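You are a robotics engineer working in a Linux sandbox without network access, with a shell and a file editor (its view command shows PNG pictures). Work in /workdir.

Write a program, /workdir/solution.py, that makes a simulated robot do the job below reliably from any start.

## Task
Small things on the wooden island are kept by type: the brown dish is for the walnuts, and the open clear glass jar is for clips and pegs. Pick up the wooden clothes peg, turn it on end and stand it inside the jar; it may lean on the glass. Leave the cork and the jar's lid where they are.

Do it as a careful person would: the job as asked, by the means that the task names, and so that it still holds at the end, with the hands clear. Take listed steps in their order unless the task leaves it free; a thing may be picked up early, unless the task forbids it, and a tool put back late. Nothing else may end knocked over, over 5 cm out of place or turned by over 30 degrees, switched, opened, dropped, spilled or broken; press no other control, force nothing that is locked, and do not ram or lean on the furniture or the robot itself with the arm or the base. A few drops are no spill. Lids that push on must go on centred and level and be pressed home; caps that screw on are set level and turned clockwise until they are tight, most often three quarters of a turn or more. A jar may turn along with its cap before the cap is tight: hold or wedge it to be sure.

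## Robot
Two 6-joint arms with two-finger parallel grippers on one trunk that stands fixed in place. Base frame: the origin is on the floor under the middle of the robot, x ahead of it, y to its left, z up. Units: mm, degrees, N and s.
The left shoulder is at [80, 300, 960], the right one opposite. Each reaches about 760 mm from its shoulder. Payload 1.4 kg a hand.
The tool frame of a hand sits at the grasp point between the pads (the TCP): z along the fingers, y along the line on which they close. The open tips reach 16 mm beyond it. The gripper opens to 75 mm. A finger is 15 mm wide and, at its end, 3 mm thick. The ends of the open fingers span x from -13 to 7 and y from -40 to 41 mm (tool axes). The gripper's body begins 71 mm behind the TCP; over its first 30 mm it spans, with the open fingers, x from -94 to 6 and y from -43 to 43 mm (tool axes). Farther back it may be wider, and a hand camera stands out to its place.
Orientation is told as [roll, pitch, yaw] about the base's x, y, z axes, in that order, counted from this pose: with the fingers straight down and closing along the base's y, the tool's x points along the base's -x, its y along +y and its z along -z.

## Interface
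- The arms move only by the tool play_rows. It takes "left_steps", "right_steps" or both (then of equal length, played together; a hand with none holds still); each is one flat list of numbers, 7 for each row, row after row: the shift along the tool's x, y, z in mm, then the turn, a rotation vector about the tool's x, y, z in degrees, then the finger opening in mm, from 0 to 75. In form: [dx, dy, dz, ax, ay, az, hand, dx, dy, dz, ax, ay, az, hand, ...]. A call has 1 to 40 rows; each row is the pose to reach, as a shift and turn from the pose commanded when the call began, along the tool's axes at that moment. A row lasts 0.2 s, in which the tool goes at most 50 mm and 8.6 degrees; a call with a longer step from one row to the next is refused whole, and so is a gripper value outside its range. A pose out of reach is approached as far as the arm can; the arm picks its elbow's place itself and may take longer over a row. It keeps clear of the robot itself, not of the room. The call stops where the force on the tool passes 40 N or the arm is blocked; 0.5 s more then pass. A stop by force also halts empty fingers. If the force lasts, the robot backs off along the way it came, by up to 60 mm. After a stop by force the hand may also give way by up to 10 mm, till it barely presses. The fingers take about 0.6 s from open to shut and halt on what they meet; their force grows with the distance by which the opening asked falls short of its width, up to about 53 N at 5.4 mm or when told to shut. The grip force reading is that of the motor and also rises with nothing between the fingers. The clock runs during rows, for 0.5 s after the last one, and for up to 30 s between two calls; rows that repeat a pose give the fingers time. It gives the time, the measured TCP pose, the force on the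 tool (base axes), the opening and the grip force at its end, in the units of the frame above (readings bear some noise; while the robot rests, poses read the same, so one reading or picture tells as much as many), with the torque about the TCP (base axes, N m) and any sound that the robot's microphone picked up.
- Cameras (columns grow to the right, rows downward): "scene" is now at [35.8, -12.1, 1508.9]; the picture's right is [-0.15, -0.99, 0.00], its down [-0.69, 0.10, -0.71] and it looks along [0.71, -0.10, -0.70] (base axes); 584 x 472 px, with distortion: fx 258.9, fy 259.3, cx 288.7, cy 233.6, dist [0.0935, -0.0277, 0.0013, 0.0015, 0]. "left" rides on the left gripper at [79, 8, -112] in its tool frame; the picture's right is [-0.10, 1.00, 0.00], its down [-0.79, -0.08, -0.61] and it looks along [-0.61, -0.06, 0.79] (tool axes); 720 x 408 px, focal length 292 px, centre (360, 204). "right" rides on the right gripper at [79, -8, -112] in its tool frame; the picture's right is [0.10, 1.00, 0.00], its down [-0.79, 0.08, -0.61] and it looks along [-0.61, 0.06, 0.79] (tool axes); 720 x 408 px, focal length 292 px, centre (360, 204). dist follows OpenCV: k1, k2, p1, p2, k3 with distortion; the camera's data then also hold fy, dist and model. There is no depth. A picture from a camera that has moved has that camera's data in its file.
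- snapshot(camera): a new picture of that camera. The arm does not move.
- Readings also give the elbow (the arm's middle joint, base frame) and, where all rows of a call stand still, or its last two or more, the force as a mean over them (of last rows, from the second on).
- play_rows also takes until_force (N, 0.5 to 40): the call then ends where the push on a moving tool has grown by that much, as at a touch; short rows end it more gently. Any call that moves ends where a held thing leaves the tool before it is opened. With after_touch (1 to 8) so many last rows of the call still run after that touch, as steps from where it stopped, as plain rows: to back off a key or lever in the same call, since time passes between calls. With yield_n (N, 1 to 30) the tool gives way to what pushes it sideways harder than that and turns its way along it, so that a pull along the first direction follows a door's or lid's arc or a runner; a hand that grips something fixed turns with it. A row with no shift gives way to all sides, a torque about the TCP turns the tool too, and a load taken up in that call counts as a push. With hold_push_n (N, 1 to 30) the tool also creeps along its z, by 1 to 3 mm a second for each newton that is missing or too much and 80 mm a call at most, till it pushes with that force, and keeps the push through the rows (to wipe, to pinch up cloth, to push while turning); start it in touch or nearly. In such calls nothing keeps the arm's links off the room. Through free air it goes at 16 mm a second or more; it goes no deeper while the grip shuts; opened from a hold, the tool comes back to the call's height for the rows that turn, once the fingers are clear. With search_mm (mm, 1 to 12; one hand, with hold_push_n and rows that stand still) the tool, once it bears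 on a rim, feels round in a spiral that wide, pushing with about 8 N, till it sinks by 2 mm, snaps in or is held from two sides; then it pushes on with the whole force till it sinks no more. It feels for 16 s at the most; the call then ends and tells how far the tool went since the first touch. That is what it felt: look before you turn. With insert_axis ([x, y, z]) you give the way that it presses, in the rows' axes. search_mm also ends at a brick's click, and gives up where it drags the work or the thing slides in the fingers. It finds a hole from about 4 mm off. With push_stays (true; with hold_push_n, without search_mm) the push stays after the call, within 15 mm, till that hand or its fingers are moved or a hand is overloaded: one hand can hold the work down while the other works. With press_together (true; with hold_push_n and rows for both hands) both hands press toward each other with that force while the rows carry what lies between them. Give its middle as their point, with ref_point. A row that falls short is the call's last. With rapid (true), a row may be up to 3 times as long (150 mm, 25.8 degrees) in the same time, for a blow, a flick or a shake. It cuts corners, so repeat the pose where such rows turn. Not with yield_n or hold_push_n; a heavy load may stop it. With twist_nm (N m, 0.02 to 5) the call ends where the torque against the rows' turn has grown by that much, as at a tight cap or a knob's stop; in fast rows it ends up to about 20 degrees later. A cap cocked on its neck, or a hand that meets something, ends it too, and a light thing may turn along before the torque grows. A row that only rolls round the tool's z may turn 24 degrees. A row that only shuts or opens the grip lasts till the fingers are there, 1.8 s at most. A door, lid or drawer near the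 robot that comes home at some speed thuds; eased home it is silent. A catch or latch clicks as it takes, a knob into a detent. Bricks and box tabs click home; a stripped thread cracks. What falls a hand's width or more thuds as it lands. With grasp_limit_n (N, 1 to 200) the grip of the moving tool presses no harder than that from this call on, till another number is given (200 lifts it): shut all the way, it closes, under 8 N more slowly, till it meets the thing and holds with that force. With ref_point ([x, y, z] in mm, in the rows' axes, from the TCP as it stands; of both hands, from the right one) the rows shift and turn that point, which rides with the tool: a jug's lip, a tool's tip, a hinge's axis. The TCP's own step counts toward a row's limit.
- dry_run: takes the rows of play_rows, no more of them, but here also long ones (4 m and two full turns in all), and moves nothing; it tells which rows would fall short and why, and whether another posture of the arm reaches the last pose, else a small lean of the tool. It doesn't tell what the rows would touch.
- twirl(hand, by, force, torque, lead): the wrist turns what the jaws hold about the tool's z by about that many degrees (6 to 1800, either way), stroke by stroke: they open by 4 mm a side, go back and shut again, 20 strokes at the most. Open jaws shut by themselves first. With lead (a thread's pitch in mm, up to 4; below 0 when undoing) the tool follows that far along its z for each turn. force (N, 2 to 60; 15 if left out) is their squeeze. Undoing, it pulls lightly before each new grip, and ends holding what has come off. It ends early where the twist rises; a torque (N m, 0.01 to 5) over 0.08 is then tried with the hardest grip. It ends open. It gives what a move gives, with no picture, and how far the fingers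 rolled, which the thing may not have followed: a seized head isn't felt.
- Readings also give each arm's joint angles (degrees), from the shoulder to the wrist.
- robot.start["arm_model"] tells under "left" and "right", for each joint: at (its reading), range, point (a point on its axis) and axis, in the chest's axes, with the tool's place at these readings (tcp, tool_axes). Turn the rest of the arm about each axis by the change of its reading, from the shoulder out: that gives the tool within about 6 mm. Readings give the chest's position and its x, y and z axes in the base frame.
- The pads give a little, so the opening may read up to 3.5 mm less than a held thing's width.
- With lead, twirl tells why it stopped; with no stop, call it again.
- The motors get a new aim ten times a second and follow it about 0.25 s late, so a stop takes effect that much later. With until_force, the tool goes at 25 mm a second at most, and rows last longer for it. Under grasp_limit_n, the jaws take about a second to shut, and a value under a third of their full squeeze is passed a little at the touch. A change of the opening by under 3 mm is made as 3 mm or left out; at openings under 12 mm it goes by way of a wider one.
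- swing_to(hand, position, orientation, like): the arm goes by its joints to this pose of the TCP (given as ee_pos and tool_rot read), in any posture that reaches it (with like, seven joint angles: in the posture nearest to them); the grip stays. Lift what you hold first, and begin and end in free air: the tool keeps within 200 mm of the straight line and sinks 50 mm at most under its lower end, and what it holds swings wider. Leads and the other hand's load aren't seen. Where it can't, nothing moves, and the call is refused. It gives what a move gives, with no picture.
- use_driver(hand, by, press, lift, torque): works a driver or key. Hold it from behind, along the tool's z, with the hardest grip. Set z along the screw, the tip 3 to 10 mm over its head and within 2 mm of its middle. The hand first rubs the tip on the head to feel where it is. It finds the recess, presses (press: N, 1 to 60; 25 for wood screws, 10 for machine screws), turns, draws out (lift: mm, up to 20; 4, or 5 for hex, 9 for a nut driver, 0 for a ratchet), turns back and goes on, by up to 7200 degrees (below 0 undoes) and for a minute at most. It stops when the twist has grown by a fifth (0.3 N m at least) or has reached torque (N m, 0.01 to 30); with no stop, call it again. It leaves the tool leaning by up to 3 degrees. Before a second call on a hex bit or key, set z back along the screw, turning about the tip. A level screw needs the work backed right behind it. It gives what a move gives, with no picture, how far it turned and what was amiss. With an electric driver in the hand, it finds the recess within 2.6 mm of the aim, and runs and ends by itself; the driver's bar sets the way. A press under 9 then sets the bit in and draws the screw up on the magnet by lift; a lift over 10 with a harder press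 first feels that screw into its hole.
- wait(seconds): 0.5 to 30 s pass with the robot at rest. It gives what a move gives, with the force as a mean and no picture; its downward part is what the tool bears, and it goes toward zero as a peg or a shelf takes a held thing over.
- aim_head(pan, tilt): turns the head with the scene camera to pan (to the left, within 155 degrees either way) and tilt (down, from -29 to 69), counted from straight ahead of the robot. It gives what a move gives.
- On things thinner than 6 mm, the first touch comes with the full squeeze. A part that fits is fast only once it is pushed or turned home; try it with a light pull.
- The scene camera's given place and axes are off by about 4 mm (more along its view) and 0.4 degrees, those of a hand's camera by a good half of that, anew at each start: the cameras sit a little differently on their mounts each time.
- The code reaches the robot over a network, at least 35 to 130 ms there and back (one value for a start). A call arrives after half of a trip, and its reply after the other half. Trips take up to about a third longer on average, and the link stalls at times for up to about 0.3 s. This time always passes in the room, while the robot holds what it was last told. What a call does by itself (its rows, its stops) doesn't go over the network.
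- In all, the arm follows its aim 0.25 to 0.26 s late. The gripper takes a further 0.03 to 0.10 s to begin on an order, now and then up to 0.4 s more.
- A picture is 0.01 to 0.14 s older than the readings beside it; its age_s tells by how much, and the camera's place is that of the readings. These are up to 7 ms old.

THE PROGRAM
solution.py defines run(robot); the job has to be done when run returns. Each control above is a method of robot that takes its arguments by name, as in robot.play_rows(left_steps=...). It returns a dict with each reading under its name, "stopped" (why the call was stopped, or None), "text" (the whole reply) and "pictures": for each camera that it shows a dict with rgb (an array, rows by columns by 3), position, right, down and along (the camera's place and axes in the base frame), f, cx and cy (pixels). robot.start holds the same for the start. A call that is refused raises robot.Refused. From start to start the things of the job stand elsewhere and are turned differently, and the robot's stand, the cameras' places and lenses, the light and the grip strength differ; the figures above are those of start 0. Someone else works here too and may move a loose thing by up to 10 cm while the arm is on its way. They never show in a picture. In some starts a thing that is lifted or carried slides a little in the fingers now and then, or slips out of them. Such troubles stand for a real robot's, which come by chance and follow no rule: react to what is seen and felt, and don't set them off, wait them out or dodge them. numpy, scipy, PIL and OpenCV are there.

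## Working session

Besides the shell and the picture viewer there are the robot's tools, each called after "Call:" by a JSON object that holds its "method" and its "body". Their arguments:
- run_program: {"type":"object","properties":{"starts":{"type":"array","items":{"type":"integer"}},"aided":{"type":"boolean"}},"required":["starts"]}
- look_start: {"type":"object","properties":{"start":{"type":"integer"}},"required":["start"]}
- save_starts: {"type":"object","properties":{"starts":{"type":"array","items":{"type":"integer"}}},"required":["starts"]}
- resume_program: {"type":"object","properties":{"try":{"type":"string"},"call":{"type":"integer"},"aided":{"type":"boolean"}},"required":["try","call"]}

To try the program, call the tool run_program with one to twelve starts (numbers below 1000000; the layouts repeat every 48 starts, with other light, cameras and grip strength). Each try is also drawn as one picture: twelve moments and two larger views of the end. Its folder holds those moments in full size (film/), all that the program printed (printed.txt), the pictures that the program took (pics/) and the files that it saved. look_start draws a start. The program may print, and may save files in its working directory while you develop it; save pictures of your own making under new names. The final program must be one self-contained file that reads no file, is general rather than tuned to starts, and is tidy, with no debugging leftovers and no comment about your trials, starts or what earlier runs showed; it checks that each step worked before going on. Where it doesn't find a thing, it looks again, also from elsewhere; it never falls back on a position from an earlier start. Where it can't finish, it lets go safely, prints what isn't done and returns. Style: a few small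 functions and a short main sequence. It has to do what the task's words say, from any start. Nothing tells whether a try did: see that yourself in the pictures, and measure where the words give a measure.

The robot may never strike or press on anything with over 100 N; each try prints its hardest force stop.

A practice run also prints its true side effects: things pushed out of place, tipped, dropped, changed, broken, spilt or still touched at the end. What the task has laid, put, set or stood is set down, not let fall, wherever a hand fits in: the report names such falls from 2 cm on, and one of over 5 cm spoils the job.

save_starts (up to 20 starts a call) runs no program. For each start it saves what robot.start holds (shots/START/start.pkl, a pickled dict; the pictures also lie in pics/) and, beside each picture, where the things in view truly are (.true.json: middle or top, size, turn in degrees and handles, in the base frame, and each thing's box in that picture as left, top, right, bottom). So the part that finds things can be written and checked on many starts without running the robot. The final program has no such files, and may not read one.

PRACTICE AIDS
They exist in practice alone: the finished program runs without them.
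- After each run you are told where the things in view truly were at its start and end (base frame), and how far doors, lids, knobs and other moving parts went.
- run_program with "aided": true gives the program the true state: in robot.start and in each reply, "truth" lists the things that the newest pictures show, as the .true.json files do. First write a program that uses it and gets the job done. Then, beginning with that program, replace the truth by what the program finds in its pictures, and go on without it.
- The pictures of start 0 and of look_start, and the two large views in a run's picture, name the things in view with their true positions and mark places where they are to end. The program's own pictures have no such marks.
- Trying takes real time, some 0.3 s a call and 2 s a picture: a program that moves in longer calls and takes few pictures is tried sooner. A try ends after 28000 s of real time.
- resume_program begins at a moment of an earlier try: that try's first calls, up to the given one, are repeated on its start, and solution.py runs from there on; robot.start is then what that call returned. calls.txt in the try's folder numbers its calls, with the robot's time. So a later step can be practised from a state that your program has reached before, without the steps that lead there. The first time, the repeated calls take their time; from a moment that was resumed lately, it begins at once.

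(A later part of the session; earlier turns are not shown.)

View /workdir/runs/009_start4/film.png

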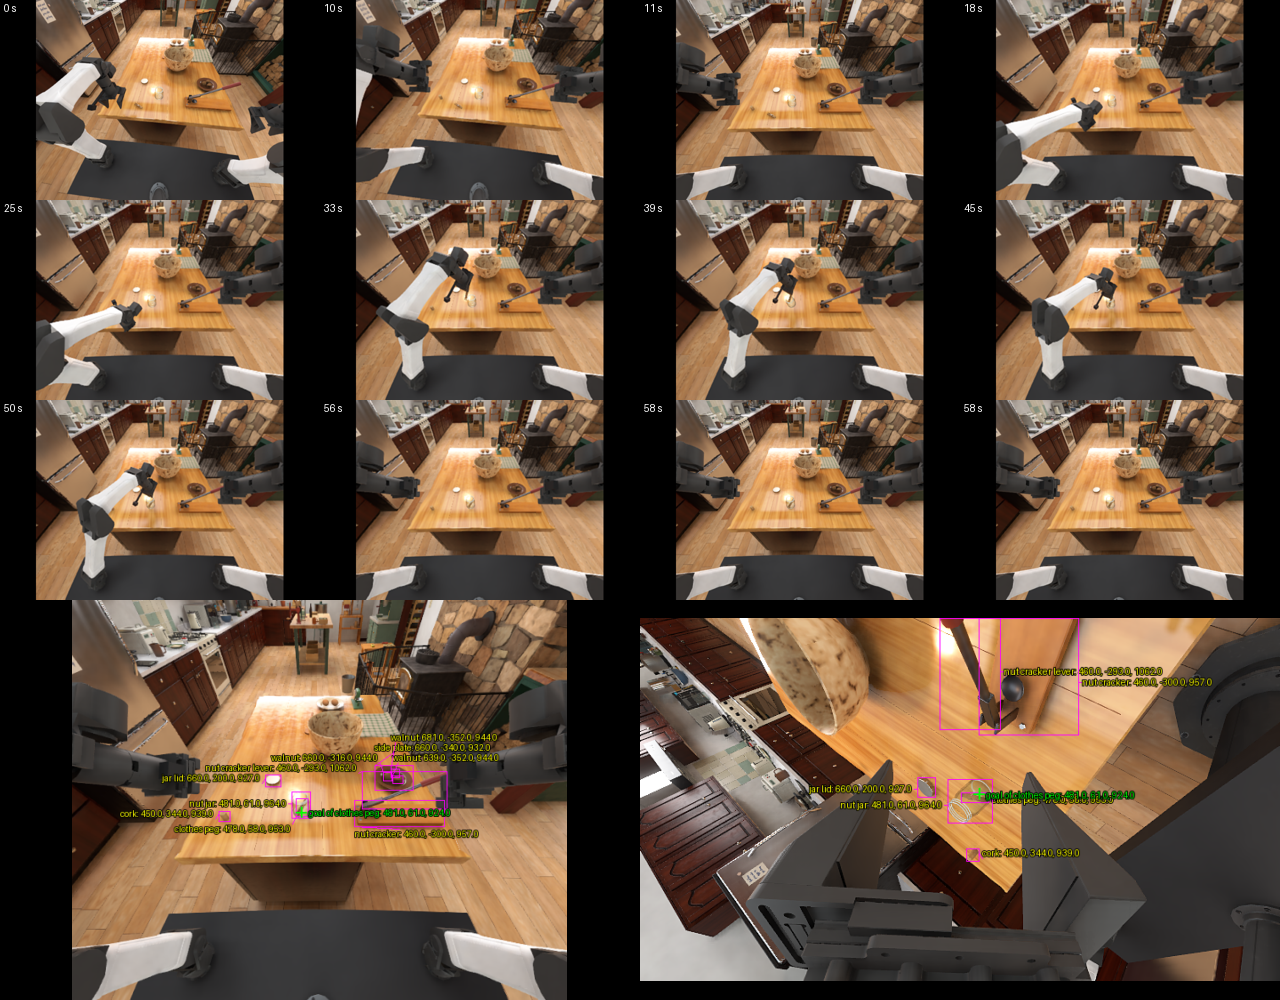

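```bash
cd /workdir; ls; ls runs; wc -l src/*.py dev/*.py; cat src/a_head.py src/b_arm.py
```

```text
dev
pics
runs
shots
solution.py
src
start0
view
003_start0
004_start0
009_start3
009_start4
   39 src/a_head.py
  141 src/b_arm.py
   53 src/c_see.py
  135 src/d_plan.py
   80 src/e_job.py
   41 dev/aid.py
   24 dev/cam.py
   22 dev/clut.py
   15 dev/crop.py
   35 dev/det.py
   40 dev/det2.py
   33 dev/jarfit.py
   36 dev/kin.py
   24 dev/lib0.py
   13 dev/mont.py
   16 dev/offplan.py
   44 dev/plan.py
    9 dev/rect.py
   12 dev/show.py
   15 dev/summ.py
   16 dev/tips.py
  843 total
"""Stand the wooden clothes peg on end inside the glass jar.

The jar is deeper than the peg is long, so the fingers must hold the peg by one end, with the hand
tilted, and follow it into the mouth. Where the peg lies so that no arm can take it that way, it is
first laid down at a free spot where one can. Units: mm and degrees, in the base frame.
"""
from collections import namedtuple
from itertools import product

import cv2
import numpy as np
from scipy import ndimage
from scipy.spatial.transform import Rotation

UP = np.array([0., 0., 1.])
TABLE = 920.
PEG_LENGTH = 72.
JAR_HEIGHT, JAR_FLOOR, JAR_RADIUS = 89., 4., 33.
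JAR_RINGS = [(27., 87.7), (27.5, 82.8), (28., 77.8), (28.2, 4.)]  # radius and height of the pale rings

TIP = np.array([0., 0., 16.])  # middle of the fingertips, tool frame
TIP_CORNER = np.array([6., 0., 16.])  # their corner on the camera's side, which goes deepest into the jar
END_GRIP = 13.  # length of the peg that is left behind that corner
OPEN, SQUEEZE = 28., 25.
JOINT_LOW = np.array([-148, -88, 22, -88, 2, -112])
JOINT_HIGH = np.array([173, 118, 175, 88, 178, 112])
LOOKOUTS = [(0, -12, 72, 82, 75, -90), (12, -12, 72, 82, 65, -90), (-8, -12, 72, 82, 85, -70)]

CELL = 2.
MAP_X, MAP_Y = np.arange(240, 1000, CELL), np.arange(-520, 520, CELL)
MAP = np.stack(np.meshgrid(MAP_X, MAP_Y, [TABLE], indexing='ij'), -1)[:, :, 0]

Scene = namedtuple('Scene', 'jar peg heading front clutter eye')
Grasp = namedtuple('Grasp', 'hand turn tilt lean offset')


class Setback(Exception):
    """A step did not work; the job goes on from a fresh look at the table."""


# ---------------------------------------------------------------- arm geometry

def euler(order, *angles):
    angles = np.stack(np.broadcast_arrays(*angles), -1)
    matrices = Rotation.from_euler(order, angles.reshape(-1, len(order)), degrees=True).as_matrix()
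    return matrices.reshape(angles.shape[:-1] + (3, 3))


def unit(vectors):
    return vectors / np.maximum(np.linalg.norm(vectors, axis=-1, keepdims=True), 1e-9)


def placed(points, position, axes):
    """Points of a body at each of the given poses."""
    return position[..., None, :] + points @ np.swapaxes(axes, -1, -2)


def tool_axes(heading, tilt, lean=0):
    """Fingers down and tool x along the heading, then tilted towards the heading and leaned across it."""
    return euler('ZXY', heading, lean, -np.asarray(tilt)) * [1, -1, -1]


def shoulder(side):
    return np.array([60., 300. * side, 960.])


def tool_pose(side, joints):
    swing, lift, elbow, bend, yaw, roll = np.moveaxis(joints, -1, 0)
    fore = lift + elbow - 90
    links = ((0, [20, 0, 0]), (lift, [0, 0, 264]), (fore, [245, 0, 60]), (fore + bend, [74, 0, 0]))
    wrist = shoulder(side) + sum(euler('ZY', -side * swing, pitch) @ link for pitch, link in links)
    axes = euler('ZYZ', -side * swing, fore + bend, side * (yaw - 90)) @ euler('YZ', 90, -side * roll)
    return wrist + axes @ [44, 0, 166.3], axes


def joints_for(side, position, axes):
    """Elbow-up joint angles for tool poses; a pose that is too far gets a straight elbow."""
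    wrist = position - axes @ [44, 0, 166.3] - shoulder(side)
    swing = np.degrees(np.arctan2(wrist[..., 1], wrist[..., 0]))
    local = euler('Z', -swing) @ axes
    pitch = np.arctan2(-local[..., 2, 2], local[..., 0, 2])
    yaw = np.arcsin(np.clip(local[..., 1, 2], -1, 1))
    roll = np.arctan2(local[..., 1, 0], local[..., 1, 1])
    out = np.hypot(wrist[..., 0], wrist[..., 1]) - 20 - 74 * np.cos(pitch)
    rise = wrist[..., 2] + 74 * np.sin(pitch)
    upper, fore = 264, np.hypot(245, 60)
    fold = np.arccos(np.clip((out ** 2 + rise ** 2 - upper ** 2 - fore ** 2) / (2 * upper * fore), -1, 1))
    lift = np.arctan2(out, rise) - np.arctan2(fore * np.sin(fold), upper + fore * np.cos(fold))
    elbow = fold + np.arctan2(60, 245)
    angles = [lift, elbow, pitch - lift - elbow + np.pi / 2, np.pi / 2 + side * yaw, -side * roll]
    return np.stack([-side * swing, *np.degrees(angles)], -1)


def spare(side, position, axes):
    """Degrees left to the nearest joint limit; below zero the pose is out of reach."""
    joints = joints_for(side, position, axes)
    return np.minimum(joints - JOINT_LOW, JOINT_HIGH - joints).min(-1)


def raised(side, joints, height=TABLE + 200):
    """The same posture, lifted at the shoulder until the hand is clear of the things on the table."""
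    joints = np.array(joints, float)
    while tool_pose(side, joints)[0][2] < height and joints[1] > -40:
        joints[1] -= 1
    return joints


class Hand:
    """One arm with its gripper and camera. Every move starts from the measured pose."""

    def __init__(self, robot, name):
        self.robot, self.name, self.side = robot, name, 1 if name == 'left' else -1
        self.state, self.opening, self.camera_shift = robot.start, 75., np.zeros(3)

    def read(self, key):
        return np.array(self.state[f'{self.name}_{key}'])

    def pose(self):
        return self.read('ee_pos'), euler('xyz', *self.read('tool_rot')) * [-1, 1, -1]

    def play(self, positions, axes, **options):
        """Go through the poses; tells whether the arm went all the way."""
        for first in range(0, len(positions), 38):
            here, facing = self.pose()
            shifts = (positions[first:first + 38] - here) @ facing
            turns = Rotation.from_matrix(facing.T @ axes[first:first + 38]).as_rotvec(degrees=True)
            rows = np.column_stack([shifts, turns, np.full(len(shifts), self.opening)])
            steps = np.vstack([rows, rows[-1]]).ravel().tolist()
            self.state = self.robot.play_rows(**{f'{self.name}_steps': steps}, **options)
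            if self.state['stopped']:
                return False
        return True

    def line(self, position, axes, step=15., **options):
        here, facing = self.pose()
        turn = Rotation.from_matrix(axes @ facing.T).as_rotvec(degrees=True)
        count = int(max(np.linalg.norm(position - here) / step, np.linalg.norm(turn) / 4)) + 1
        share = np.linspace(0, 1, count + 1)[1:, None]
        turned = Rotation.from_rotvec(share * turn, degrees=True).as_matrix() @ facing
        return self.play(here + share * (position - here), turned, **options)

    def settle(self, position, axes, within=1.5, **options):
        """Go straight to a pose and make up for the sag and friction of the joints."""
        for _ in range(3):
            if not self.line(position, axes, **options):
                return False
            if np.linalg.norm(self.pose()[0] - position) < within:
                break
        return True

    def travel(self, goal):
        """Go by the joints to another posture, over the top of the things on the table."""
        start = np.delete(self.read('joint angles'), 2)
        if np.abs(start - goal).max() < 3:
            return
        stations = [start, raised(self.side, start), raised(self.side, goal), np.array(goal, float)]
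        path = np.vstack([np.linspace(a, b, 200) for a, b in zip(stations, stations[1:])])
        positions, axes = tool_pose(self.side, path)
        effort = np.maximum.reduce([np.linalg.norm(np.diff(positions, axis=0), axis=1) / 32,
                                    np.linalg.norm(np.diff(axes, axis=0), axis=(1, 2)) / 0.14,
                                    np.abs(np.diff(path, axis=0)).max(1) / 6]).cumsum()
        rows = np.searchsorted(effort, np.linspace(0, effort[-1], int(effort[-1]) + 2)[1:]) + 1
        if not self.play(positions[rows], axes[rows]):
            raise Setback(f'the {self.name} arm was stopped on its way')

    def grip(self, opening):
        self.opening = opening
        self.line(*self.pose(), grasp_limit_n=SQUEEZE)

    def touch_down(self, depth):
        """Lower the hand until it meets the table."""
        here, facing = self.pose()
        if self.line(here - depth * UP, facing, step=4, until_force=6):
            raise Setback('the hand did not meet the table')

    def look(self):
        picture = dict(self.robot.snapshot(camera=self.name)['pictures'][self.name])
        picture['position'] = picture['position'] + self.pose()[1] @ self.camera_shift
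        return picture
```

```bash
cd /workdir; cat src/c_see.py src/d_plan.py src/e_job.py dev/aid.py
```

```text
# ---------------------------------------------------------------- pictures

def project(picture, points):
    offset = points - picture['position']
    depth = np.maximum(offset @ picture['along'], 1.)
    x, y = offset @ picture['right'] / depth, offset @ picture['down'] / depth
    if 'dist' in picture:
        k1, k2, p1, p2, k3 = picture['dist']
        r2 = np.minimum(x * x + y * y, 3.)
        stretch = 1 + r2 * (k1 + r2 * (k2 + r2 * k3))
        x, y = (x * stretch + 2 * p1 * x * y + p2 * (r2 + 2 * x * x),
                y * stretch + 2 * p2 * x * y + p1 * (r2 + 2 * y * y))
    pixels = [picture['f'] * x + picture['cx'], picture.get('fy', picture['f']) * y + picture['cy']]
    return np.stack(pixels, -1).astype(np.float32)


def blur(image, sigma):
    return cv2.GaussianBlur(image, (0, 0), sigma)


def slopes(image):
    return cv2.Sobel(image, -1, 1, 0) / 8, cv2.Sobel(image, -1, 0, 1) / 8


def from_above(picture, height=0.):
    """The picture's log colours, drawn on the map of the table at that height."""
    colours = np.log(picture['rgb'].astype(np.float32) + 10)
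    return cv2.remap(colours, project(picture, MAP + height * UP), None, cv2.INTER_CUBIC, borderMode=cv2.BORDER_REPLICATE)


def front_edge(picture):
    """The x at which the island's top begins: a little beyond the step from the dark cabinet to the light wood."""
    strip = blur(from_above(picture).mean(2), 1)[MAP_X < 660][:, np.abs(MAP_Y) < 150]
    return MAP_X[np.median(np.diff(strip, axis=0), axis=1).argmax()] + 25


def clutter_map(picture, front, jar, peg, heading):
    """From 0 to 1: where things other than the peg and the jar show. Grain and reflections have no corners."""
    across, along = slopes(blur(from_above(picture) @ np.float32([0.45, 0.35, 0.2]), 1.2))
    strong = np.sqrt(blur(across ** 2 + along ** 2, 3))
    across, along = across - ndimage.median_filter(across, (51, 1)), along - ndimage.median_filter(along, (1, 51))
    a, b, c = blur(across ** 2, 4), blur(across * along, 4), blur(along ** 2, 4)
    corners = np.sqrt(np.maximum((a + c) / 2 - np.hypot((a - c) / 2, b), 0))
    clutter = np.clip(np.maximum((corners - 0.011) / 0.010, (strong - 0.045) / 0.03), 0, 1)
    clutter[MAP_X < front + 12] = 0
    eye, half = picture['position'], euler('Z', heading)[:, 0] * PEG_LENGTH / 2
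    rim = eye + (jar + JAR_HEIGHT * UP - eye) * (eye[2] - TABLE) / (eye[2] - TABLE - JAR_HEIGHT)
    for ends, width in (((peg - half, peg + half), 64), ((jar, rim), 110)):
        cells = [tuple(int(v) for v in (end - MAP[0, 0])[1::-1] / CELL) for end in ends]
        cv2.line(clutter, *cells, 0, int(width / CELL))
    return cv2.dilate(clutter, cv2.getStructuringElement(cv2.MORPH_ELLIPSE, (13, 13)))


# ---------------------------------------------------------------- choosing poses

def hand_outline():
    """Points on the outside of the fingers, the gripper's body, the wrist and the camera (tool frame)."""
    fingers = [(x, y * (OPEN / 2 + 2 + (16 - z) * (0.3 if x > 0 else 0.15)), z) for z in range(16, -69, -14)
               for x in (6, (z - 17) / 2, z - 23) for y in (-1, 1)]
    body = product((-94, -69, -44, -19, 6), (-43, -21, 0, 21, 43), (-71, -101))
    wrist = [(-44 + 36 * np.cos(a), 36 * np.sin(a), z) for a in np.arange(8) * np.pi / 4 for z in (-135, -170, -205)]
    camera = product((30, 50, 70, 96), (-20, 0, 20), (-106, -126))
    return np.array([*fingers, *body, *wrist, *camera], float)


HAND = hand_outline()
WOBBLE = 0.08 * np.linalg.norm(HAND - TIP, axis=1)  # how far each point may lie from where it is read


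def azimuth(vector):
    return np.degrees(np.arctan2(vector[..., 1], vector[..., 0]))


def risk(scene, position, axes):
    """From 0 to 1: how likely the hand meets something at each pose.

    A point is blocked where the scene camera saw a thing both in its direction and on the table under it.
    """
    points = placed(HAND, position, axes)
    height = points[..., 2] - TABLE - WOBBLE
    beyond = scene.eye + (points - scene.eye) * ((scene.eye[2] - TABLE) / (scene.eye[2] - TABLE - height))[..., None]
    under, behind = (ndimage.map_coordinates(scene.clutter, np.moveaxis((p - MAP[0, 0])[..., :2], -1, 0) / CELL, order=0)
                     for p in (points, beyond))
    from_jar = np.linalg.norm((points - scene.jar)[..., :2], axis=-1) - JAR_RADIUS - WOBBLE
    at_jar = np.clip(1 - np.maximum(from_jar, height - JAR_HEIGHT) / 20, 0, 1)
    return np.maximum.reduce([np.minimum(under, behind), at_jar, height < -3]).max(-1)


def grasp_pose(grasp, centre, heading):
    """The tool's pose with the fingertips on the table, on both sides of the peg."""
    axes = tool_axes(heading + grasp.turn, grasp.tilt, grasp.lean)
    along = euler('Z', heading + grasp.turn)[..., 0]
    rise = 6.5 * np.abs(axes[..., 2, 0]) + OPEN / 2 * np.abs(axes[..., 2, 1])
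    return centre + np.asarray(grasp.offset)[..., None] * along + rise[..., None] * UP - axes @ TIP, axes


def hover_over(side, position):
    return position + 50 * UP + 25 * unit((shoulder(side) - position) * [1, 1, 0])


def grasp_cost(scene, grasp, centre, heading):
    """How awkward each grasp is; infinite where it is out of reach."""
    side = grasp.hand.side
    position, axes = grasp_pose(grasp, centre, heading)
    hover = hover_over(side, position)
    room = np.minimum(spare(side, position, axes), spare(side, hover, axes))
    cost, usable = np.full(room.shape, np.inf), room > 2
    if usable.any():
        danger = [risk(scene, p[usable], axes[usable]) for p in (position, hover, hover + 40 * UP)]
        cost[usable] = 100 * np.max(danger, 0) + 2 * np.maximum(8 - room[usable], 0)
    return cost + np.abs(grasp.lean) + np.square(grasp.lean) / 20


def mouth_pose(side, jar, upright, height, forward):
    """The steepest pose within reach with the fingertips' corner that high over the jar's foot, and its tilt.

    The hand comes from the shoulder's side; `forward` moves the corner past the middle of the mouth.
    """
    away = unit((jar - shoulder(side)) * [1, 1, 0])
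    tilts = np.arange(35, 96)
    axes = upright @ tool_axes(azimuth(away) + 180, -tilts)
    position = jar + upright @ (forward * away + height * UP) - axes @ TIP_CORNER
    room = spare(side, position, axes)
    best = np.argmax(np.minimum(room, 6))
    return position[best], axes[best], tilts[best] if room[best] > 0 else np.inf


def end_grasps(hands, jar, leans, less_tilt):
    """For each hand that suits the jar, its grasps at the peg's ends and what each costs in depth reached."""
    tilts = [mouth_pose(hand.side, jar, np.eye(3), JAR_HEIGHT - 15, 8)[2] for hand in hands]
    for hand, tilt in zip(hands, tilts):
        if tilt <= min(max(min(tilts) + 5, 48), 90):
            turn, less, lean = np.array(list(product((0, 180), less_tilt, leans))).T
            offset = np.full(len(turn), END_GRIP - 5 - PEG_LENGTH / 2)
            yield Grasp(hand, turn, np.clip(85 - tilt, 10, 30) - less, lean, offset), less + max(tilt - 42, 0) / 2


def middle_grasps(hand, leans, offsets):
    turn, tilt, lean, offset = np.array(list(product((0, 180), range(-50, 31, 5), leans, offsets))).T
    return Grasp(hand, turn, tilt, lean, offset), np.abs(tilt + 10) / 8 + np.abs(offset) / 3


def cheapest(scene, families, centre, heading):
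    """The best of all the given grasps for a peg at that place, and its cost."""
    best = np.inf, None
    for grasps, extra in families:
        cost = grasp_cost(scene, grasps, centre, heading) + extra
        index = cost.argmin()
        if cost[index] < best[0]:
            best = cost[index], Grasp(grasps.hand, *(values[index] for values in grasps[1:]))
    return best


def choose_grasp(scene, hands):
    """A grasp at one end if there is a good one, else one to fetch the peg with; tells which it is."""
    ends = end_grasps(hands, scene.jar, range(-12, 13, 4), (0, 4, 8))
    middles = [middle_grasps(hand, range(-30, 31, 5), range(-24, 25, 12)) for hand in hands]
    (end_cost, at_end), (cost, fetch) = (cheapest(scene, kind, scene.peg, scene.heading) for kind in (ends, middles))
    if end_cost < min(cost + 30, 80):
        return at_end, True
    if cost > 140:
        raise Setback('no arm has a free way to the peg')
    return fetch, False


def choose_spot(scene, hands, grasp):
    """Where to lay the held peg so that it can be taken by its end, or at least by the hand that suits the jar."""
    x, y, heading = np.array(list(product(np.arange(scene.front + 55, scene.front + 260, 20),
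                                          range(-260, 261, 20), range(0, 360, 12)))).T
    spots = np.column_stack([x, y, np.full(len(x), TABLE)])
    cost = grasp_cost(scene, grasp, spots, heading) + np.linalg.norm(spots - scene.peg, axis=1) / 40
    for along in np.linspace(-0.6, 0.6, 5) * PEG_LENGTH:
        point = spots + along * euler('Z', heading)[..., 0]
        cost += 60 * ndimage.map_coordinates(scene.clutter, ((point - MAP[0, 0])[:, :2] / CELL).T, order=0)
        cost += 60 * (np.linalg.norm(point - scene.jar, axis=1) < JAR_RADIUS + 45)
    keep = np.isfinite(cost)
    spots, heading, cost = spots[keep], heading[keep], cost[keep]
    if not keep.any():
        return scene.peg, scene.heading
    onward = []
    for grasps, extra in end_grasps(hands, scene.jar, (-4, 0, 4), (0,)):
        onward.append(grasp_cost(scene, grasps, spots[:, None], heading[:, None]).min(1) + extra[0])
        reach = spots - shoulder(grasps.hand.side)
        onward.append(np.linalg.norm(reach, axis=1) / 4 + 30 * np.abs(np.sin(np.radians(azimuth(reach) - heading))))
    best = np.argmin(cost + np.min(onward, 0))
    return spots[best], heading[best]


# ---------------------------------------------------------------- the steps of the job

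def approach(hand, position, axes):
    hover = hover_over(hand.side, position)
    hand.travel(joints_for(hand.side, hover, axes))
    hand.settle(hover, axes, within=4)


def back_off(hand):
    here, facing = hand.pose()
    hand.line(here + 20 * UP, facing)
    hand.line(hover_over(hand.side, here), facing)


def pick_up(scene, grasp):
    """Close in on the peg by the hand's camera, grip it and lift it. Returns its pose in the hand."""
    hand, centre, heading = grasp.hand, scene.peg, scene.heading
    hand.opening = OPEN
    approach(hand, *grasp_pose(grasp, centre, heading))
    for lift, search in ((26, 25), (16, 6)):
        centre, heading = see_peg(hand, centre, heading, search)
        position, axes = grasp_pose(grasp, centre, heading)
        hand.settle(position + lift * UP, axes, until_force=None)
    hand.touch_down(32)
    see_peg(hand, centre, heading, 3)
    hand.grip(0)
    see_peg(hand, centre, heading, 3)
    back_off(hand)
    print('grip', hand.read('grip_width'))
    return held_peg(hand, grasp)


def lay_down(grasp, spot, heading):
    hand = grasp.hand
    position, axes = grasp_pose(grasp, spot, heading)
    approach(hand, position, axes)
    hand.settle(position + 22 * UP, axes, within=4)
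    hand.touch_down(40)
    hand.grip(OPEN)
    back_off(hand)


def stand_in_jar(hand, jar, held):
    upright = np.eye(3)
    position, axes, tilt = mouth_pose(hand.side, jar, upright, JAR_HEIGHT + 80, -40)
    hand.travel(joints_for(hand.side, position, axes))
    for height, forward in ((70, 0), (35, 4), (8, 8)):
        jar, upright = see_jar(hand, jar, upright)
        position, axes, tilt = mouth_pose(hand.side, jar, upright, JAR_HEIGHT + height, forward)
        hand.settle(position, axes)
    jar, upright = see_jar(hand, jar, upright)
    depth = 32 * np.cos(np.radians(tilt)) - 2
    hand.settle(*mouth_pose(hand.side, jar, upright, JAR_HEIGHT - depth, 8)[:2], step=6)
    see_jar(hand, jar, upright)
    hand.grip(18)
    see_jar(hand, jar, upright)
    hand.line(position, axes, step=6)
    hand.line(*mouth_pose(hand.side, jar, upright, JAR_HEIGHT + 50, -50)[:2])
    see_jar(hand, jar, upright)


def run(robot):
    hands = [Hand(robot, 'left'), Hand(robot, 'right')]
    for attempt in range(3):
        for hand in hands:
            hand.opening = 75
            hand.travel(LOOKOUTS[0])
        scene = survey(robot, hands)
        grasp, by_end = choose_grasp(scene, hands)
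        print(grasp.hand.name, grasp[1:], by_end)
        held = pick_up(scene, grasp)
        if by_end:
            stand_in_jar(grasp.hand, scene.jar, held)
            grasp.hand.travel(LOOKOUTS[0])
            survey(robot, hands)
            return
        spot = choose_spot(scene, hands, grasp)
        print('spot', spot)
        lay_down(grasp, *spot)

import pickle
LOG=[]; TRUTH={}
def note(r):
    for t in r.get('truth',[]):
        if 'centre' in t: TRUTH[t['name']]=t
        elif 'top' in t: TRUTH['goal']=t
def log(tag,hand,pic,**kw):
    LOG.append(dict(tag=tag,hand=hand and hand.name,pic=pic,pose=hand and hand.pose(),width=hand and hand.read('grip_width'),truth=dict(TRUTH),**kw))
class Spy:
    def __init__(s,robot): s.robot=robot; s.start=robot.start; s.Refused=robot.Refused; note(s.start)
    def __getattr__(s,n):
        def f(**kw):
            kw={k:v for k,v in kw.items() if v is not None}
            r=getattr(s.robot,n)(**kw); note(r)
            if n=='play_rows':
                h='left' if 'left_steps' in kw else 'right'; rows=kw[h+'_steps']
                print(f" {r['clock']} {h[0]} n{len(rows)//7} d{np.round(rows[-7:-4],1)}",r[h+'_ee_pos'],r[h+'_ft_force'],r[h+'_grip_width'],r[h+'_finger_force'],np.round(r[h+'_joint angles']).astype(int),r['text'].split('clock')[0].strip()[:110])
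            return r
        return f
def survey(robot,hands):
    robot.aim_head(pan=0,tilt=48)
    pic=robot.snapshot(camera='scene')['pictures']['scene']; log('scene',None,pic)
    for h in hands: log('lookout',h,h.look())
    t=TRUTH['clothes peg']; peg=np.array([*t['centre'][:2],TABLE]); jar=np.array([*TRUTH['goal']['top'][:2],TABLE])
    print('truth',t,jar)
    front=front_edge(pic)
    return Scene(jar,peg,t['yaw'],front,clutter_map(pic,front,jar,peg,t['yaw']),pic['position'])
def see_peg(hand,centre,heading,search):
    log('peg',hand,hand.look(),centre=centre,heading=heading,search=search); t=TRUTH['clothes peg']; print('peg',t['centre'],t['yaw'],t['tilt'])
    return np.array([*t['centre'][:2],TABLE]),heading+(t['yaw']-heading+90)%180-90
def held_peg(hand,grasp):
    log('held',hand,hand.look(),grasp=tuple(grasp[1:])); print('held',TRUTH['clothes peg'])
def see_jar(hand,jar,upright):
    log('jar',hand,hand.look(),jar=jar); t=TRUTH['clothes peg']; print('jar',TRUTH['goal']['top'],'peg',t['centre'],t['tilt'],t['foot_top_z'])
    return np.array([*TRUTH['goal']['top'][:2],TABLE]),upright
_run=run
def run(robot):
    try: _run(Spy(robot))
    except Setback as e: print('SETBACK',e)
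    finally: pickle.dump(LOG,open('log.pkl','wb'))
```

```bash
cd /workdir; cat dev/cam.py dev/mont.py dev/det2.py dev/jarfit.py dev/tips.py dev/offplan.py; ls runs/009_start4 runs/009_start4/pics runs/009_start3; cat runs/009_start4/printed.txt
```

```text
import numpy as np, cv2, json, pickle
def project(p,P):
    P=np.asarray(P,float); d=P-np.asarray(p['position'])
    z=d@np.asarray(p['along']); x=d@np.asarray(p['right'])/z; y=d@np.asarray(p['down'])/z
    if 'dist' in p:
        k1,k2,p1,p2,k3=p['dist']; r2=x*x+y*y; k=1+k1*r2+k2*r2*r2+k3*r2**3
        x,y=x*k+2*p1*x*y+p2*(r2+2*x*x), y*k+p1*(r2+2*y*y)+2*p2*x*y
    return np.stack([p['f']*x+p['cx'],p.get('fy',p['f'])*y+p['cy']],-1)
def truth(i):
    d={}
    for c in ('scene','left','right'):
        for x in json.load(open(f'/workdir/shots/{i}/pics/000_{c}.true.json'))['things']:
            if 'centre' in x: d.setdefault(x['name'],x)
            elif 'top' in x: d.setdefault('goal',x)
    return d
def start(i): return pickle.load(open(f'/workdir/shots/{i}/start.pkl','rb'))
def load(path):
    p=json.load(open(path[:-4]+'.json')); p['rgb']=cv2.imread(path)[...,::-1].copy()
    for k in ('position','right','down','along'): p[k]=np.array(p[k])
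    return p
def rectify(p,o,a,b,ar,br,s):
    A,B=np.meshgrid(np.arange(ar[0],ar[1],1/s),np.arange(br[0],br[1],1/s))
    uv=project(p,np.asarray(o)+A[...,None]*a+B[...,None]*b).astype(np.float32)
    return cv2.remap(p['rgb'],uv[...,0],uv[...,1],cv2.INTER_CUBIC)
import cv2,glob,numpy as np,sys
def mont(ims,out,cols=2):
    h=max(i.shape[0] for i in ims); w=max(i.shape[1] for i in ims)
    ims=[cv2.copyMakeBorder(i,0,h-i.shape[0],0,w-i.shape[1],0) for i in ims]
    while len(ims)%cols: ims.append(ims[0]*0)
    cv2.imwrite(out,np.vstack([np.hstack(ims[i:i+cols]) for i in range(0,len(ims),cols)]))
if __name__=='__main__':
    fs=sorted(f for f in glob.glob(sys.argv[1]+'/pics/*.png') if 'scene' not in f and '000_' not in f)
    a,b=(int(sys.argv[2]),int(sys.argv[3])) if len(sys.argv)>2 else (0,99)
    ims=[]
    for f in fs[a:b]:
        im=cv2.imread(f); cv2.putText(im,f.split('/')[-1],(5,400),0,0.6,(0,255,0),2); ims.append(im)
    print(len(fs)); mont(ims,'/workdir/view/a.png')
from det import *
UP=np.array([0,0,1.])
def sample(image,uv):
    uv=uv.astype(np.float32)
    return cv2.remap(image,uv,None,cv2.INTER_LINEAR)
def jar_lines(view,n=20):
    t=np.linspace(0,2*np.pi,n,endpoint=False)
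    out=np.stack([np.cos(t),np.sin(t),0*t],1); 
    P=[r*out+h*UP for r,h in RINGS]; T=[np.cross(UP,out)]*4
    W=[np.full(n,w/n) for w in WR]
    return np.vstack(P),np.vstack(T),np.concatenate(W)
WR=[.2,.1,.15,.25]
def jar_score(pic,H,feet,s=4,ww=.3):
    P,T,W=jar_lines(None)
    pts=feet[:,None]+P; tan=np.broadcast_to(T,pts.shape)
    side=np.cross(feet-pic['position'],UP); side/=np.linalg.norm(side,axis=1)[:,None]
    hs=np.linspace(8,60,5)
    wall=np.concatenate([feet[:,None]+k*32*side[:,None]+hs[:,None]*UP for k in (-1,1)],1)
    pts=np.concatenate([pts,wall],1).astype(np.float32); tan=np.concatenate([tan,np.broadcast_to(UP,wall.shape)],1)
    W=np.r_[W,np.full(10,-ww/10)]
    uv=project(pic,pts); d=project(pic,pts+tan)-uv; d/=np.linalg.norm(d,axis=2)[...,None]
    h=sample(H,uv)
    across=h[...,0]*d[...,1]**2-2*h[...,1]*d[...,0]*d[...,1]+h[...,2]*d[...,0]**2
    along=h[...,0]+h[...,2]-across
    return (-across/(np.abs(across)+np.abs(along)+s))@W
def hess(pic,sg):
    b=blur(pic['rgb'][...,2].astype(np.float32),sg)
    return np.dstack([cv2.Sobel(b,-1,*o,ksize=3)/4*sg**2 for o in ((2,0),(1,1),(0,2))])
if __name__=='__main__':
  xs=np.arange(330,850,5.); ys=np.arange(-350,350,5.)
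  G=np.stack(np.meshgrid(xs,ys,[TABLE],indexing='ij'),-1).reshape(-1,3)
  for sg,s in ((1.0,2),(0.8,2),(1.0,4)):
    rows=[]
    for i in IDS:
        p=start(i)['pictures']['scene']; g=np.array(truth(i)['goal']['top'][:2])
        S=jar_score(p,hess(p,sg),G,s); near=np.linalg.norm(G[:,:2]-g,axis=1)<25
        a=np.where(near,S,-9).argmax(); b=np.where(near,-9,S).argmax()
        rows.append((S[a],S[b],i,*(G[a,:2]-g),*(G[b,:2]-g)))
    R=np.array(rows); np.set_printoptions(precision=2,suppress=True,linewidth=150)
    print(sg,s);print(R[np.argsort(R[:,0]-R[:,1])][:5]); print(np.median(R,0),R[:,3:5].std(0),np.abs(R[:,3:5]).max(0),R[:,1].max(),R[:,0].min())
import sys,glob; sys.path.insert(0,'/workdir/dev')
from cam import *; from kin import *; from mont import mont
from scipy.optimize import minimize
from scipy.ndimage import map_coordinates
np.set_printoptions(precision=2,suppress=True)
views=[load(f'/workdir/runs/004_start0/pics/{f}.png') for f in ('026_right','022_right','030_left')]
t=np.linspace(0,2*np.pi,90,endpoint=False)
def pts(g,v):
    P=np.concatenate([np.stack([r*np.cos(t),r*np.sin(t),0*t+z],1) for r,z in g])
    return P@rot([v[3],v[4],0],1).T+np.array([501,-147,1009])+v[:3]
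def feat(p,s):
    b=cv2.GaussianBlur(p['rgb'][...,2].astype(np.float32),(0,0),0.7)
    th=cv2.morphologyEx(b,cv2.MORPH_TOPHAT,cv2.getStructuringElement(2,(11,11)))
    return cv2.GaussianBlur(np.tanh(th/50),(0,0),s)
def sc(p,F,g,v):
    uv=project(p,pts(g,v)); return map_coordinates(F,uv.T[::-1],order=1).mean()
g=np.array([(27,-1.3),(28,-6.5),(28,-11.5),(29,-85.)])
rng=np.random.default_rng(0); V=[]
for p in views:
    F=feat(p,2); c=rng.normal(size=(6000,5))*[7,7,7,3,3]; s=np.array([sc(p,F,g,v) for v in c])
    F=feat(p,1); res=[minimize(lambda v:-sc(p,F,g,v),v,method='Powell') for v in c[np.argsort(-s)[:8]]]
    r=min(res,key=lambda r:r.fun); print(r.x,r.fun); V.append(r.x)
Fs=[feat(p,0.8) for p in views]
def G(x): return np.array([(x[0],-1.3),(x[1],x[2]),(x[3],x[4]),(x[5],-85)])
x=np.r_[27,28,-6.5,28,-11.5,29,np.ravel(V)]
r=minimize(lambda x:-sum(sc(p,F,G(x),x[6+5*k:11+5*k]) for k,(p,F) in enumerate(zip(views,Fs))),x,method='BFGS',options={'eps':0.02})
x=r.x; print(G(x),x[6:].reshape(-1,5),r.fun)
ims=[]
for k,(p,box) in enumerate(zip(views,((290,0,430,175),(290,0,450,160),(10,60,180,250)))):
    im=cv2.resize(p['rgb'][box[1]:box[3],box[0]:box[2],::-1],None,fx=3,fy=3,interpolation=cv2.INTER_CUBIC)
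    for u in (project(p,pts(G(x),x[6+5*k:11+5*k]))-box[:2]+.5)*3: cv2.circle(im,tuple(u.astype(int)),1,(255,0,0),-1)
    ims.append(im)
mont(ims,'/workdir/view/a.png',3)
from det import *
np.set_printoptions(precision=2,suppress=True,linewidth=150)
for h in ('left','right'):
    rows=[]; ims=[]
    for i in IDS:
        s=start(i); p=s['pictures'][h]; R=R_of(s[h+'_tool_rot']); o=np.array(s[h+'_ee_pos'])
        if s['left_ee_pos'][2]<1000: continue
        uv=project(p,o+np.array([[6,-39,16],[6,39,16.]])@R.T)
        red=p['rgb'][...,0].astype(np.float32); r=[]
        for u,v in uv.astype(int):
            w=cv2.resize(red[v-20:v+21,u-20:u+21],None,fx=4,fy=4,interpolation=cv2.INTER_CUBIC)
            m=(w<(np.percentile(w,8)+np.percentile(w,60))/2).astype(np.uint8)
            n,l,st,_=cv2.connectedComponentsWithStats(m); k=1+st[1:,4].argmax(); ys,xs=np.nonzero(l==k); y=ys.min(); x=xs[ys<y+6].mean()
            r+=[u-20+(x+.5)/4-.5,v-20+y/4-.5]
        rows.append([*(np.array(r)-uv.ravel()),*(R.T@(p['position']-o))])
    A=np.array(rows); A=A[(np.abs(A[:,:4])<15).all(1)]; print(h,len(A),uv.ravel(),A.mean(0),A.std(0)); d=A[:,2]-A[:,0]; print(' sep',d.mean(),d.std(),d.min(),d.max(),'mid',((A[:,2]+A[:,0])/2).std(),((A[:,1]+A[:,3])/2).std())
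import sys,time; sys.path[:0]=['/workdir','/workdir/dev']
import cam; from solution import *
class H:
    def __init__(s,n): s.name=n; s.side=1 if n=='left' else -1
hands=[H('left'),H('right')]
for i in map(int,sys.argv[1:]) if sys.argv[1:] else range(32):
    t=cam.truth(i); pic=cam.start(i)['pictures']['scene']; t0=time.time()
    peg=np.array([*t['clothes peg']['centre'][:2],TABLE]); jar=np.array([*t['goal']['top'][:2],TABLE]); yaw=t['clothes peg']['yaw']
    front=front_edge(pic); sc=Scene(jar,peg,yaw,front,clutter_map(pic,front,jar,peg,yaw),pic['position']); o=[]
    try:
      for k in range(4):
        g,e=choose_grasp(sc,hands); o.append(f"{g.hand.name[0]}{[int(v) for v in g[1:]]} c{float(grasp_cost(sc,g,sc.peg[None],np.array([sc.heading]))[0]):.0f}")
        if e: break
        s,h=choose_spot(sc,hands,g); o.append(f"-> {s[:2].astype(int)} {h:.0f}"); sc=sc._replace(peg=s,heading=h)
    except Setback as e: o.append(str(e))
    print(i,[mouth_pose(h.side,jar,np.eye(3),74,8)[2]*1.0//1 for h in hands].__repr__().replace('np.float64',''),*o,f'{time.time()-t0:.1f}s')
runs/009_start3:
calls.txt
film
film.png
log.pkl
pics
printed.txt
solution.py

runs/009_start4:
calls.txt
film
film.png
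log.pkl
pics
printed.txt
solution.py

runs/009_start4/pics:
000_left.json
000_left.png
000_right.json
000_right.png
000_scene.json
000_scene.png
005_scene.json
005_scene.png
006_left.json
006_left.png
007_right.json
007_right.png
010_left.json
010_left.png
014_left.json
014_left.png
018_left.json
018_left.png
021_left.json
021_left.png
024_left.json
024_left.png
027_left.json
027_left.png
030_left.json
030_left.png
035_left.json
035_left.png
039_left.json
039_left.png
044_left.json
044_left.png
046_left.json
046_left.png
050_left.json
050_left.png
054_scene.json
054_scene.png
055_left.json
055_left.png
056_right.json
056_right.png
 5.0 l n22 d[ -53.2   -2.1 -166. ] [356.1, 301.0, 1197.0] [-0.7, 0.6, -1.8] 75.0 0.0 [  0 -12   0  72  83  75 -90] 
 10.0 r n22 d[-121.3  162.4 -164. ] [357.2, -302.2, 1196.7] [-1.9, -1.0, -6.0] 75.0 0.1 [ -1 -12   0  72  82  75 -90] 
truth {'name': 'clothes peg', 'centre': [394.0, 195.0, 925.0], 'size': [72.0, 12.0, 10.0], 'yaw': -120.0, 'tilt': 0, 'foot_top_z': [920.0, 930.0]} [495.  51. 920.]
left (np.int64(180), np.int64(30), np.int64(0), np.float64(-28.0)) True
 15.0 l n14 d[ -80.7 -130.6  191.6] [356.3, 171.9, 992.4] [-1.9, 0.5, 0.5] 28.3 0.0 [ 45  14   0  96  77 119 -74] 
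 15.9 l n2 d[-2.7 -3.8  4.5] [355.1, 172.6, 988.1] [1.4, 0.4, 2.1] 28.3 0.0 [ 45  15   0  96  77 119 -73] 
peg [389.0, 275.0, 925.0] -133.0 0
 18.0 l n7 d[ 48.6 -30.1  56.8] [363.0, 249.0, 960.7] [2.3, -3.3, 0.5] 28.3 0.0 [  33   -1    0  120   56  120 -102] 
 18.9 l n2 d[ 1.9  1.2 -1.7] [364.1, 248.5, 962.5] [2.1, -3.3, 0.1] 28.3 0.1 [  32   -2    0  121   55  120 -102] 
peg [389.0, 275.0, 925.0] -133.0 0
 19.9 l n2 d[-4.4  0.1  8.3] [363.7, 249.4, 955.8] [0.7, -1.8, 1.4] 28.3 0.1 [  32   -2    0  122   53  119 -103] 
 20.9 l n2 d[-1.4  1.   2.3] [365.1, 248.5, 953.4] [-0.4, -0.7, 1.0] 28.3 0.0 [  32   -2    0  122   52  119 -102] 
 22.6 l n10 d[-16.   -0.1  27.7] [365.8, 248.4, 942.0] [1.1, -1.7, 0.9] 28.3 0.1 [  32   -1    0  124   50  120 -102] 
peg [389.0, 275.0, 925.0] -133.0 0
 24.7 l n2 d[0. 0. 0.] [365.6, 249.1, 942.3] [-2.1, -1.6, 0.6] 11.2 25.3 [  32   -1    0  124   50  119 -103] 
peg [388.0, 277.0, 925.0] -133.0 0
 25.9 l n3 d[ 10.    0.1 -17.3] [364.0, 250.0, 957.6] [0.8, 0.5, -1.3] 11.2 24.7 [  32   -2    0  121   54  119 -103] 
 27.3 l n4 d[  5.5 -19.4 -36.6] [340.8, 253.5, 989.8] [-0.1, 0.3, -2.9] 11.2 25.4 [  34   -8    0  120   63  119 -100] 
grip 11.2
held {'name': 'clothes peg', 'centre': [363.0, 283.0, 973.0], 'size': [72.0, 12.0, 10.0], 'yaw': -133.0, 'tilt': 0, 'foot_top_z': [968.0, 978.0]}
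 33.3 l n27 d[   9.7  208.  -126.6] [453.6, 72.4, 1118.4] [-5.5, 2.5, -4.5] 11.1 24.6 [30 27  0 43 74 90  0] 
jar [495.0, 51.0, 924.0] peg [447.0, 76.0, 1078.0] 63 [1043.0, 1112.0]
 34.9 l n5 d[-19.9   2.   43.3] [490.7, 53.8, 1093.9] [-6.1, 2.1, -3.6] 11.1 25.4 [30 37  0 33 74 90  0] 
 35.9 l n2 d[-1.1 -0.3 -1. ] [492.1, 53.0, 1095.8] [-5.0, 2.7, -5.4] 11.1 25.4 [30 38  0 30 75 90  0] 
jar [495.0, 51.0, 924.0] peg [485.0, 57.0, 1055.0] 64 [1020.0, 1089.0]
 37.5 l n4 d[18.6 -0.2 30.1] [500.8, 46.8, 1076.1] [-4.5, 3.0, -1.2] 11.2 25.2 [30 34  0 44 64 90  0] 
 38.6 l n3 d[15.5  0.8  7.5] [492.9, 52.0, 1050.5] [-0.7, -0.1, 0.4] 11.2 25.7 [30 36  0 44 67 90  0] 
 39.6 l n2 d[-7.2  0.1 -7.3] [492.7, 51.6, 1050.6] [-2.5, 1.3, -2.2] 11.2 25.1 [30 35  0 45 66 90  0] 
jar [492.0, 52.0, 932.0] peg [479.0, 60.0, 1014.0] 47 [984.0, 1044.0]
 40.8 l n3 d[ 6.9  0.  15.9] [496.5, 49.5, 1034.2] [5.5, -3.0, 2.8] 11.2 25.2 [30 31  0 57 57 90  0] 
 41.8 l n2 d[ 1.5 -0.1 -0.3] [494.0, 51.0, 1034.3] [-0.2, 0.2, -0.9] 11.2 25.1 [30 31  0 56 58 90  0] 
 42.7 l n2 d[-0.8 -0.1  1.5] [493.7, 50.5, 1034.2] [-2.1, 0.8, -1.7] 11.2 25.6 [30 31  0 56 58 90  0] 
jar [483.0, 59.0, 924.0] peg [482.0, 59.0, 997.0] 49 [966.0, 1027.0]
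 44.7 l n7 d[26.8  2.  21.4] [490.2, 54.7, 1006.3] [4.7, -2.9, 2.5] 11.2 25.7 [30 27  0 70 47 90  0] 
 45.9 l n3 d[6.7 0.1 1.3] [489.5, 54.9, 1005.4] [4.7, -3.4, 4.0] 11.2 25.8 [30 26  0 71 46 90  0] 
 46.8 l n2 d[5.6 0.3 0.9] [488.4, 55.4, 1004.5] [-3.3, 2.4, -1.6] 11.2 25.4 [30 26  0 72 46 90  0] 
jar [481.0, 61.0, 924.0] peg [478.0, 63.0, 967.0] 53 [935.0, 999.0]
 48.0 l n2 d[0. 0. 0.] [482.5, 59.8, 1001.0] [0.4, -0.2, 0.9] 18.1 0.0 [30 26  0 72 48 90  0] 
jar [481.0, 61.0, 924.0] peg [478.0, 59.0, 953.0] 45 [924.0, 982.0]
 50.3 l n8 d[-31.5  -2.1 -17.8] [490.5, 54.6, 1026.9] [-5.8, 3.3, -1.8] 18.1 0.0 [30 32  0 56 59 90  0] 
 52.2 l n7 d[ 26.4   0.1 -75. ] [440.5, 83.6, 1070.4] [4.5, -2.9, 2.4] 18.1 0.0 [30 17  0 68 60 91  0] 
jar [481.0, 61.0, 924.0] peg [478.0, 58.0, 953.0] 44 [924.0, 981.0]
 56.4 l n18 d[  73.3  149.1 -205.3] [356.5, 301.2, 1201.6] [1.7, -1.3, 3.2] 18.1 0.0 [  0 -12   0  71  83  75 -90] 
truth {'name': 'clothes peg', 'centre': [478.0, 58.0, 953.0], 'size': [72.0, 12.0, 10.0], 'yaw': -47.0, 'tilt': 44, 'foot_top_z': [924.0, 981.0]} [481.  61. 920.]
```

View /workdir/start0/pics/000_scene.png

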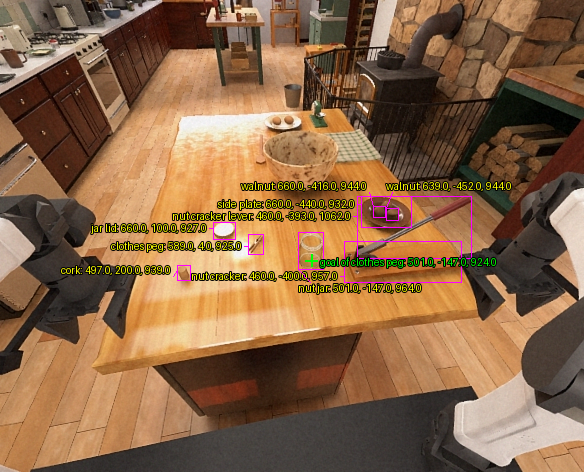

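```bash
cd /workdir; python3 dev/mont.py runs/009_start4 0 8; cp view/a.png view/b.png; python3 dev/mont.py runs/009_start4 8 16
```

```text
16
16
```

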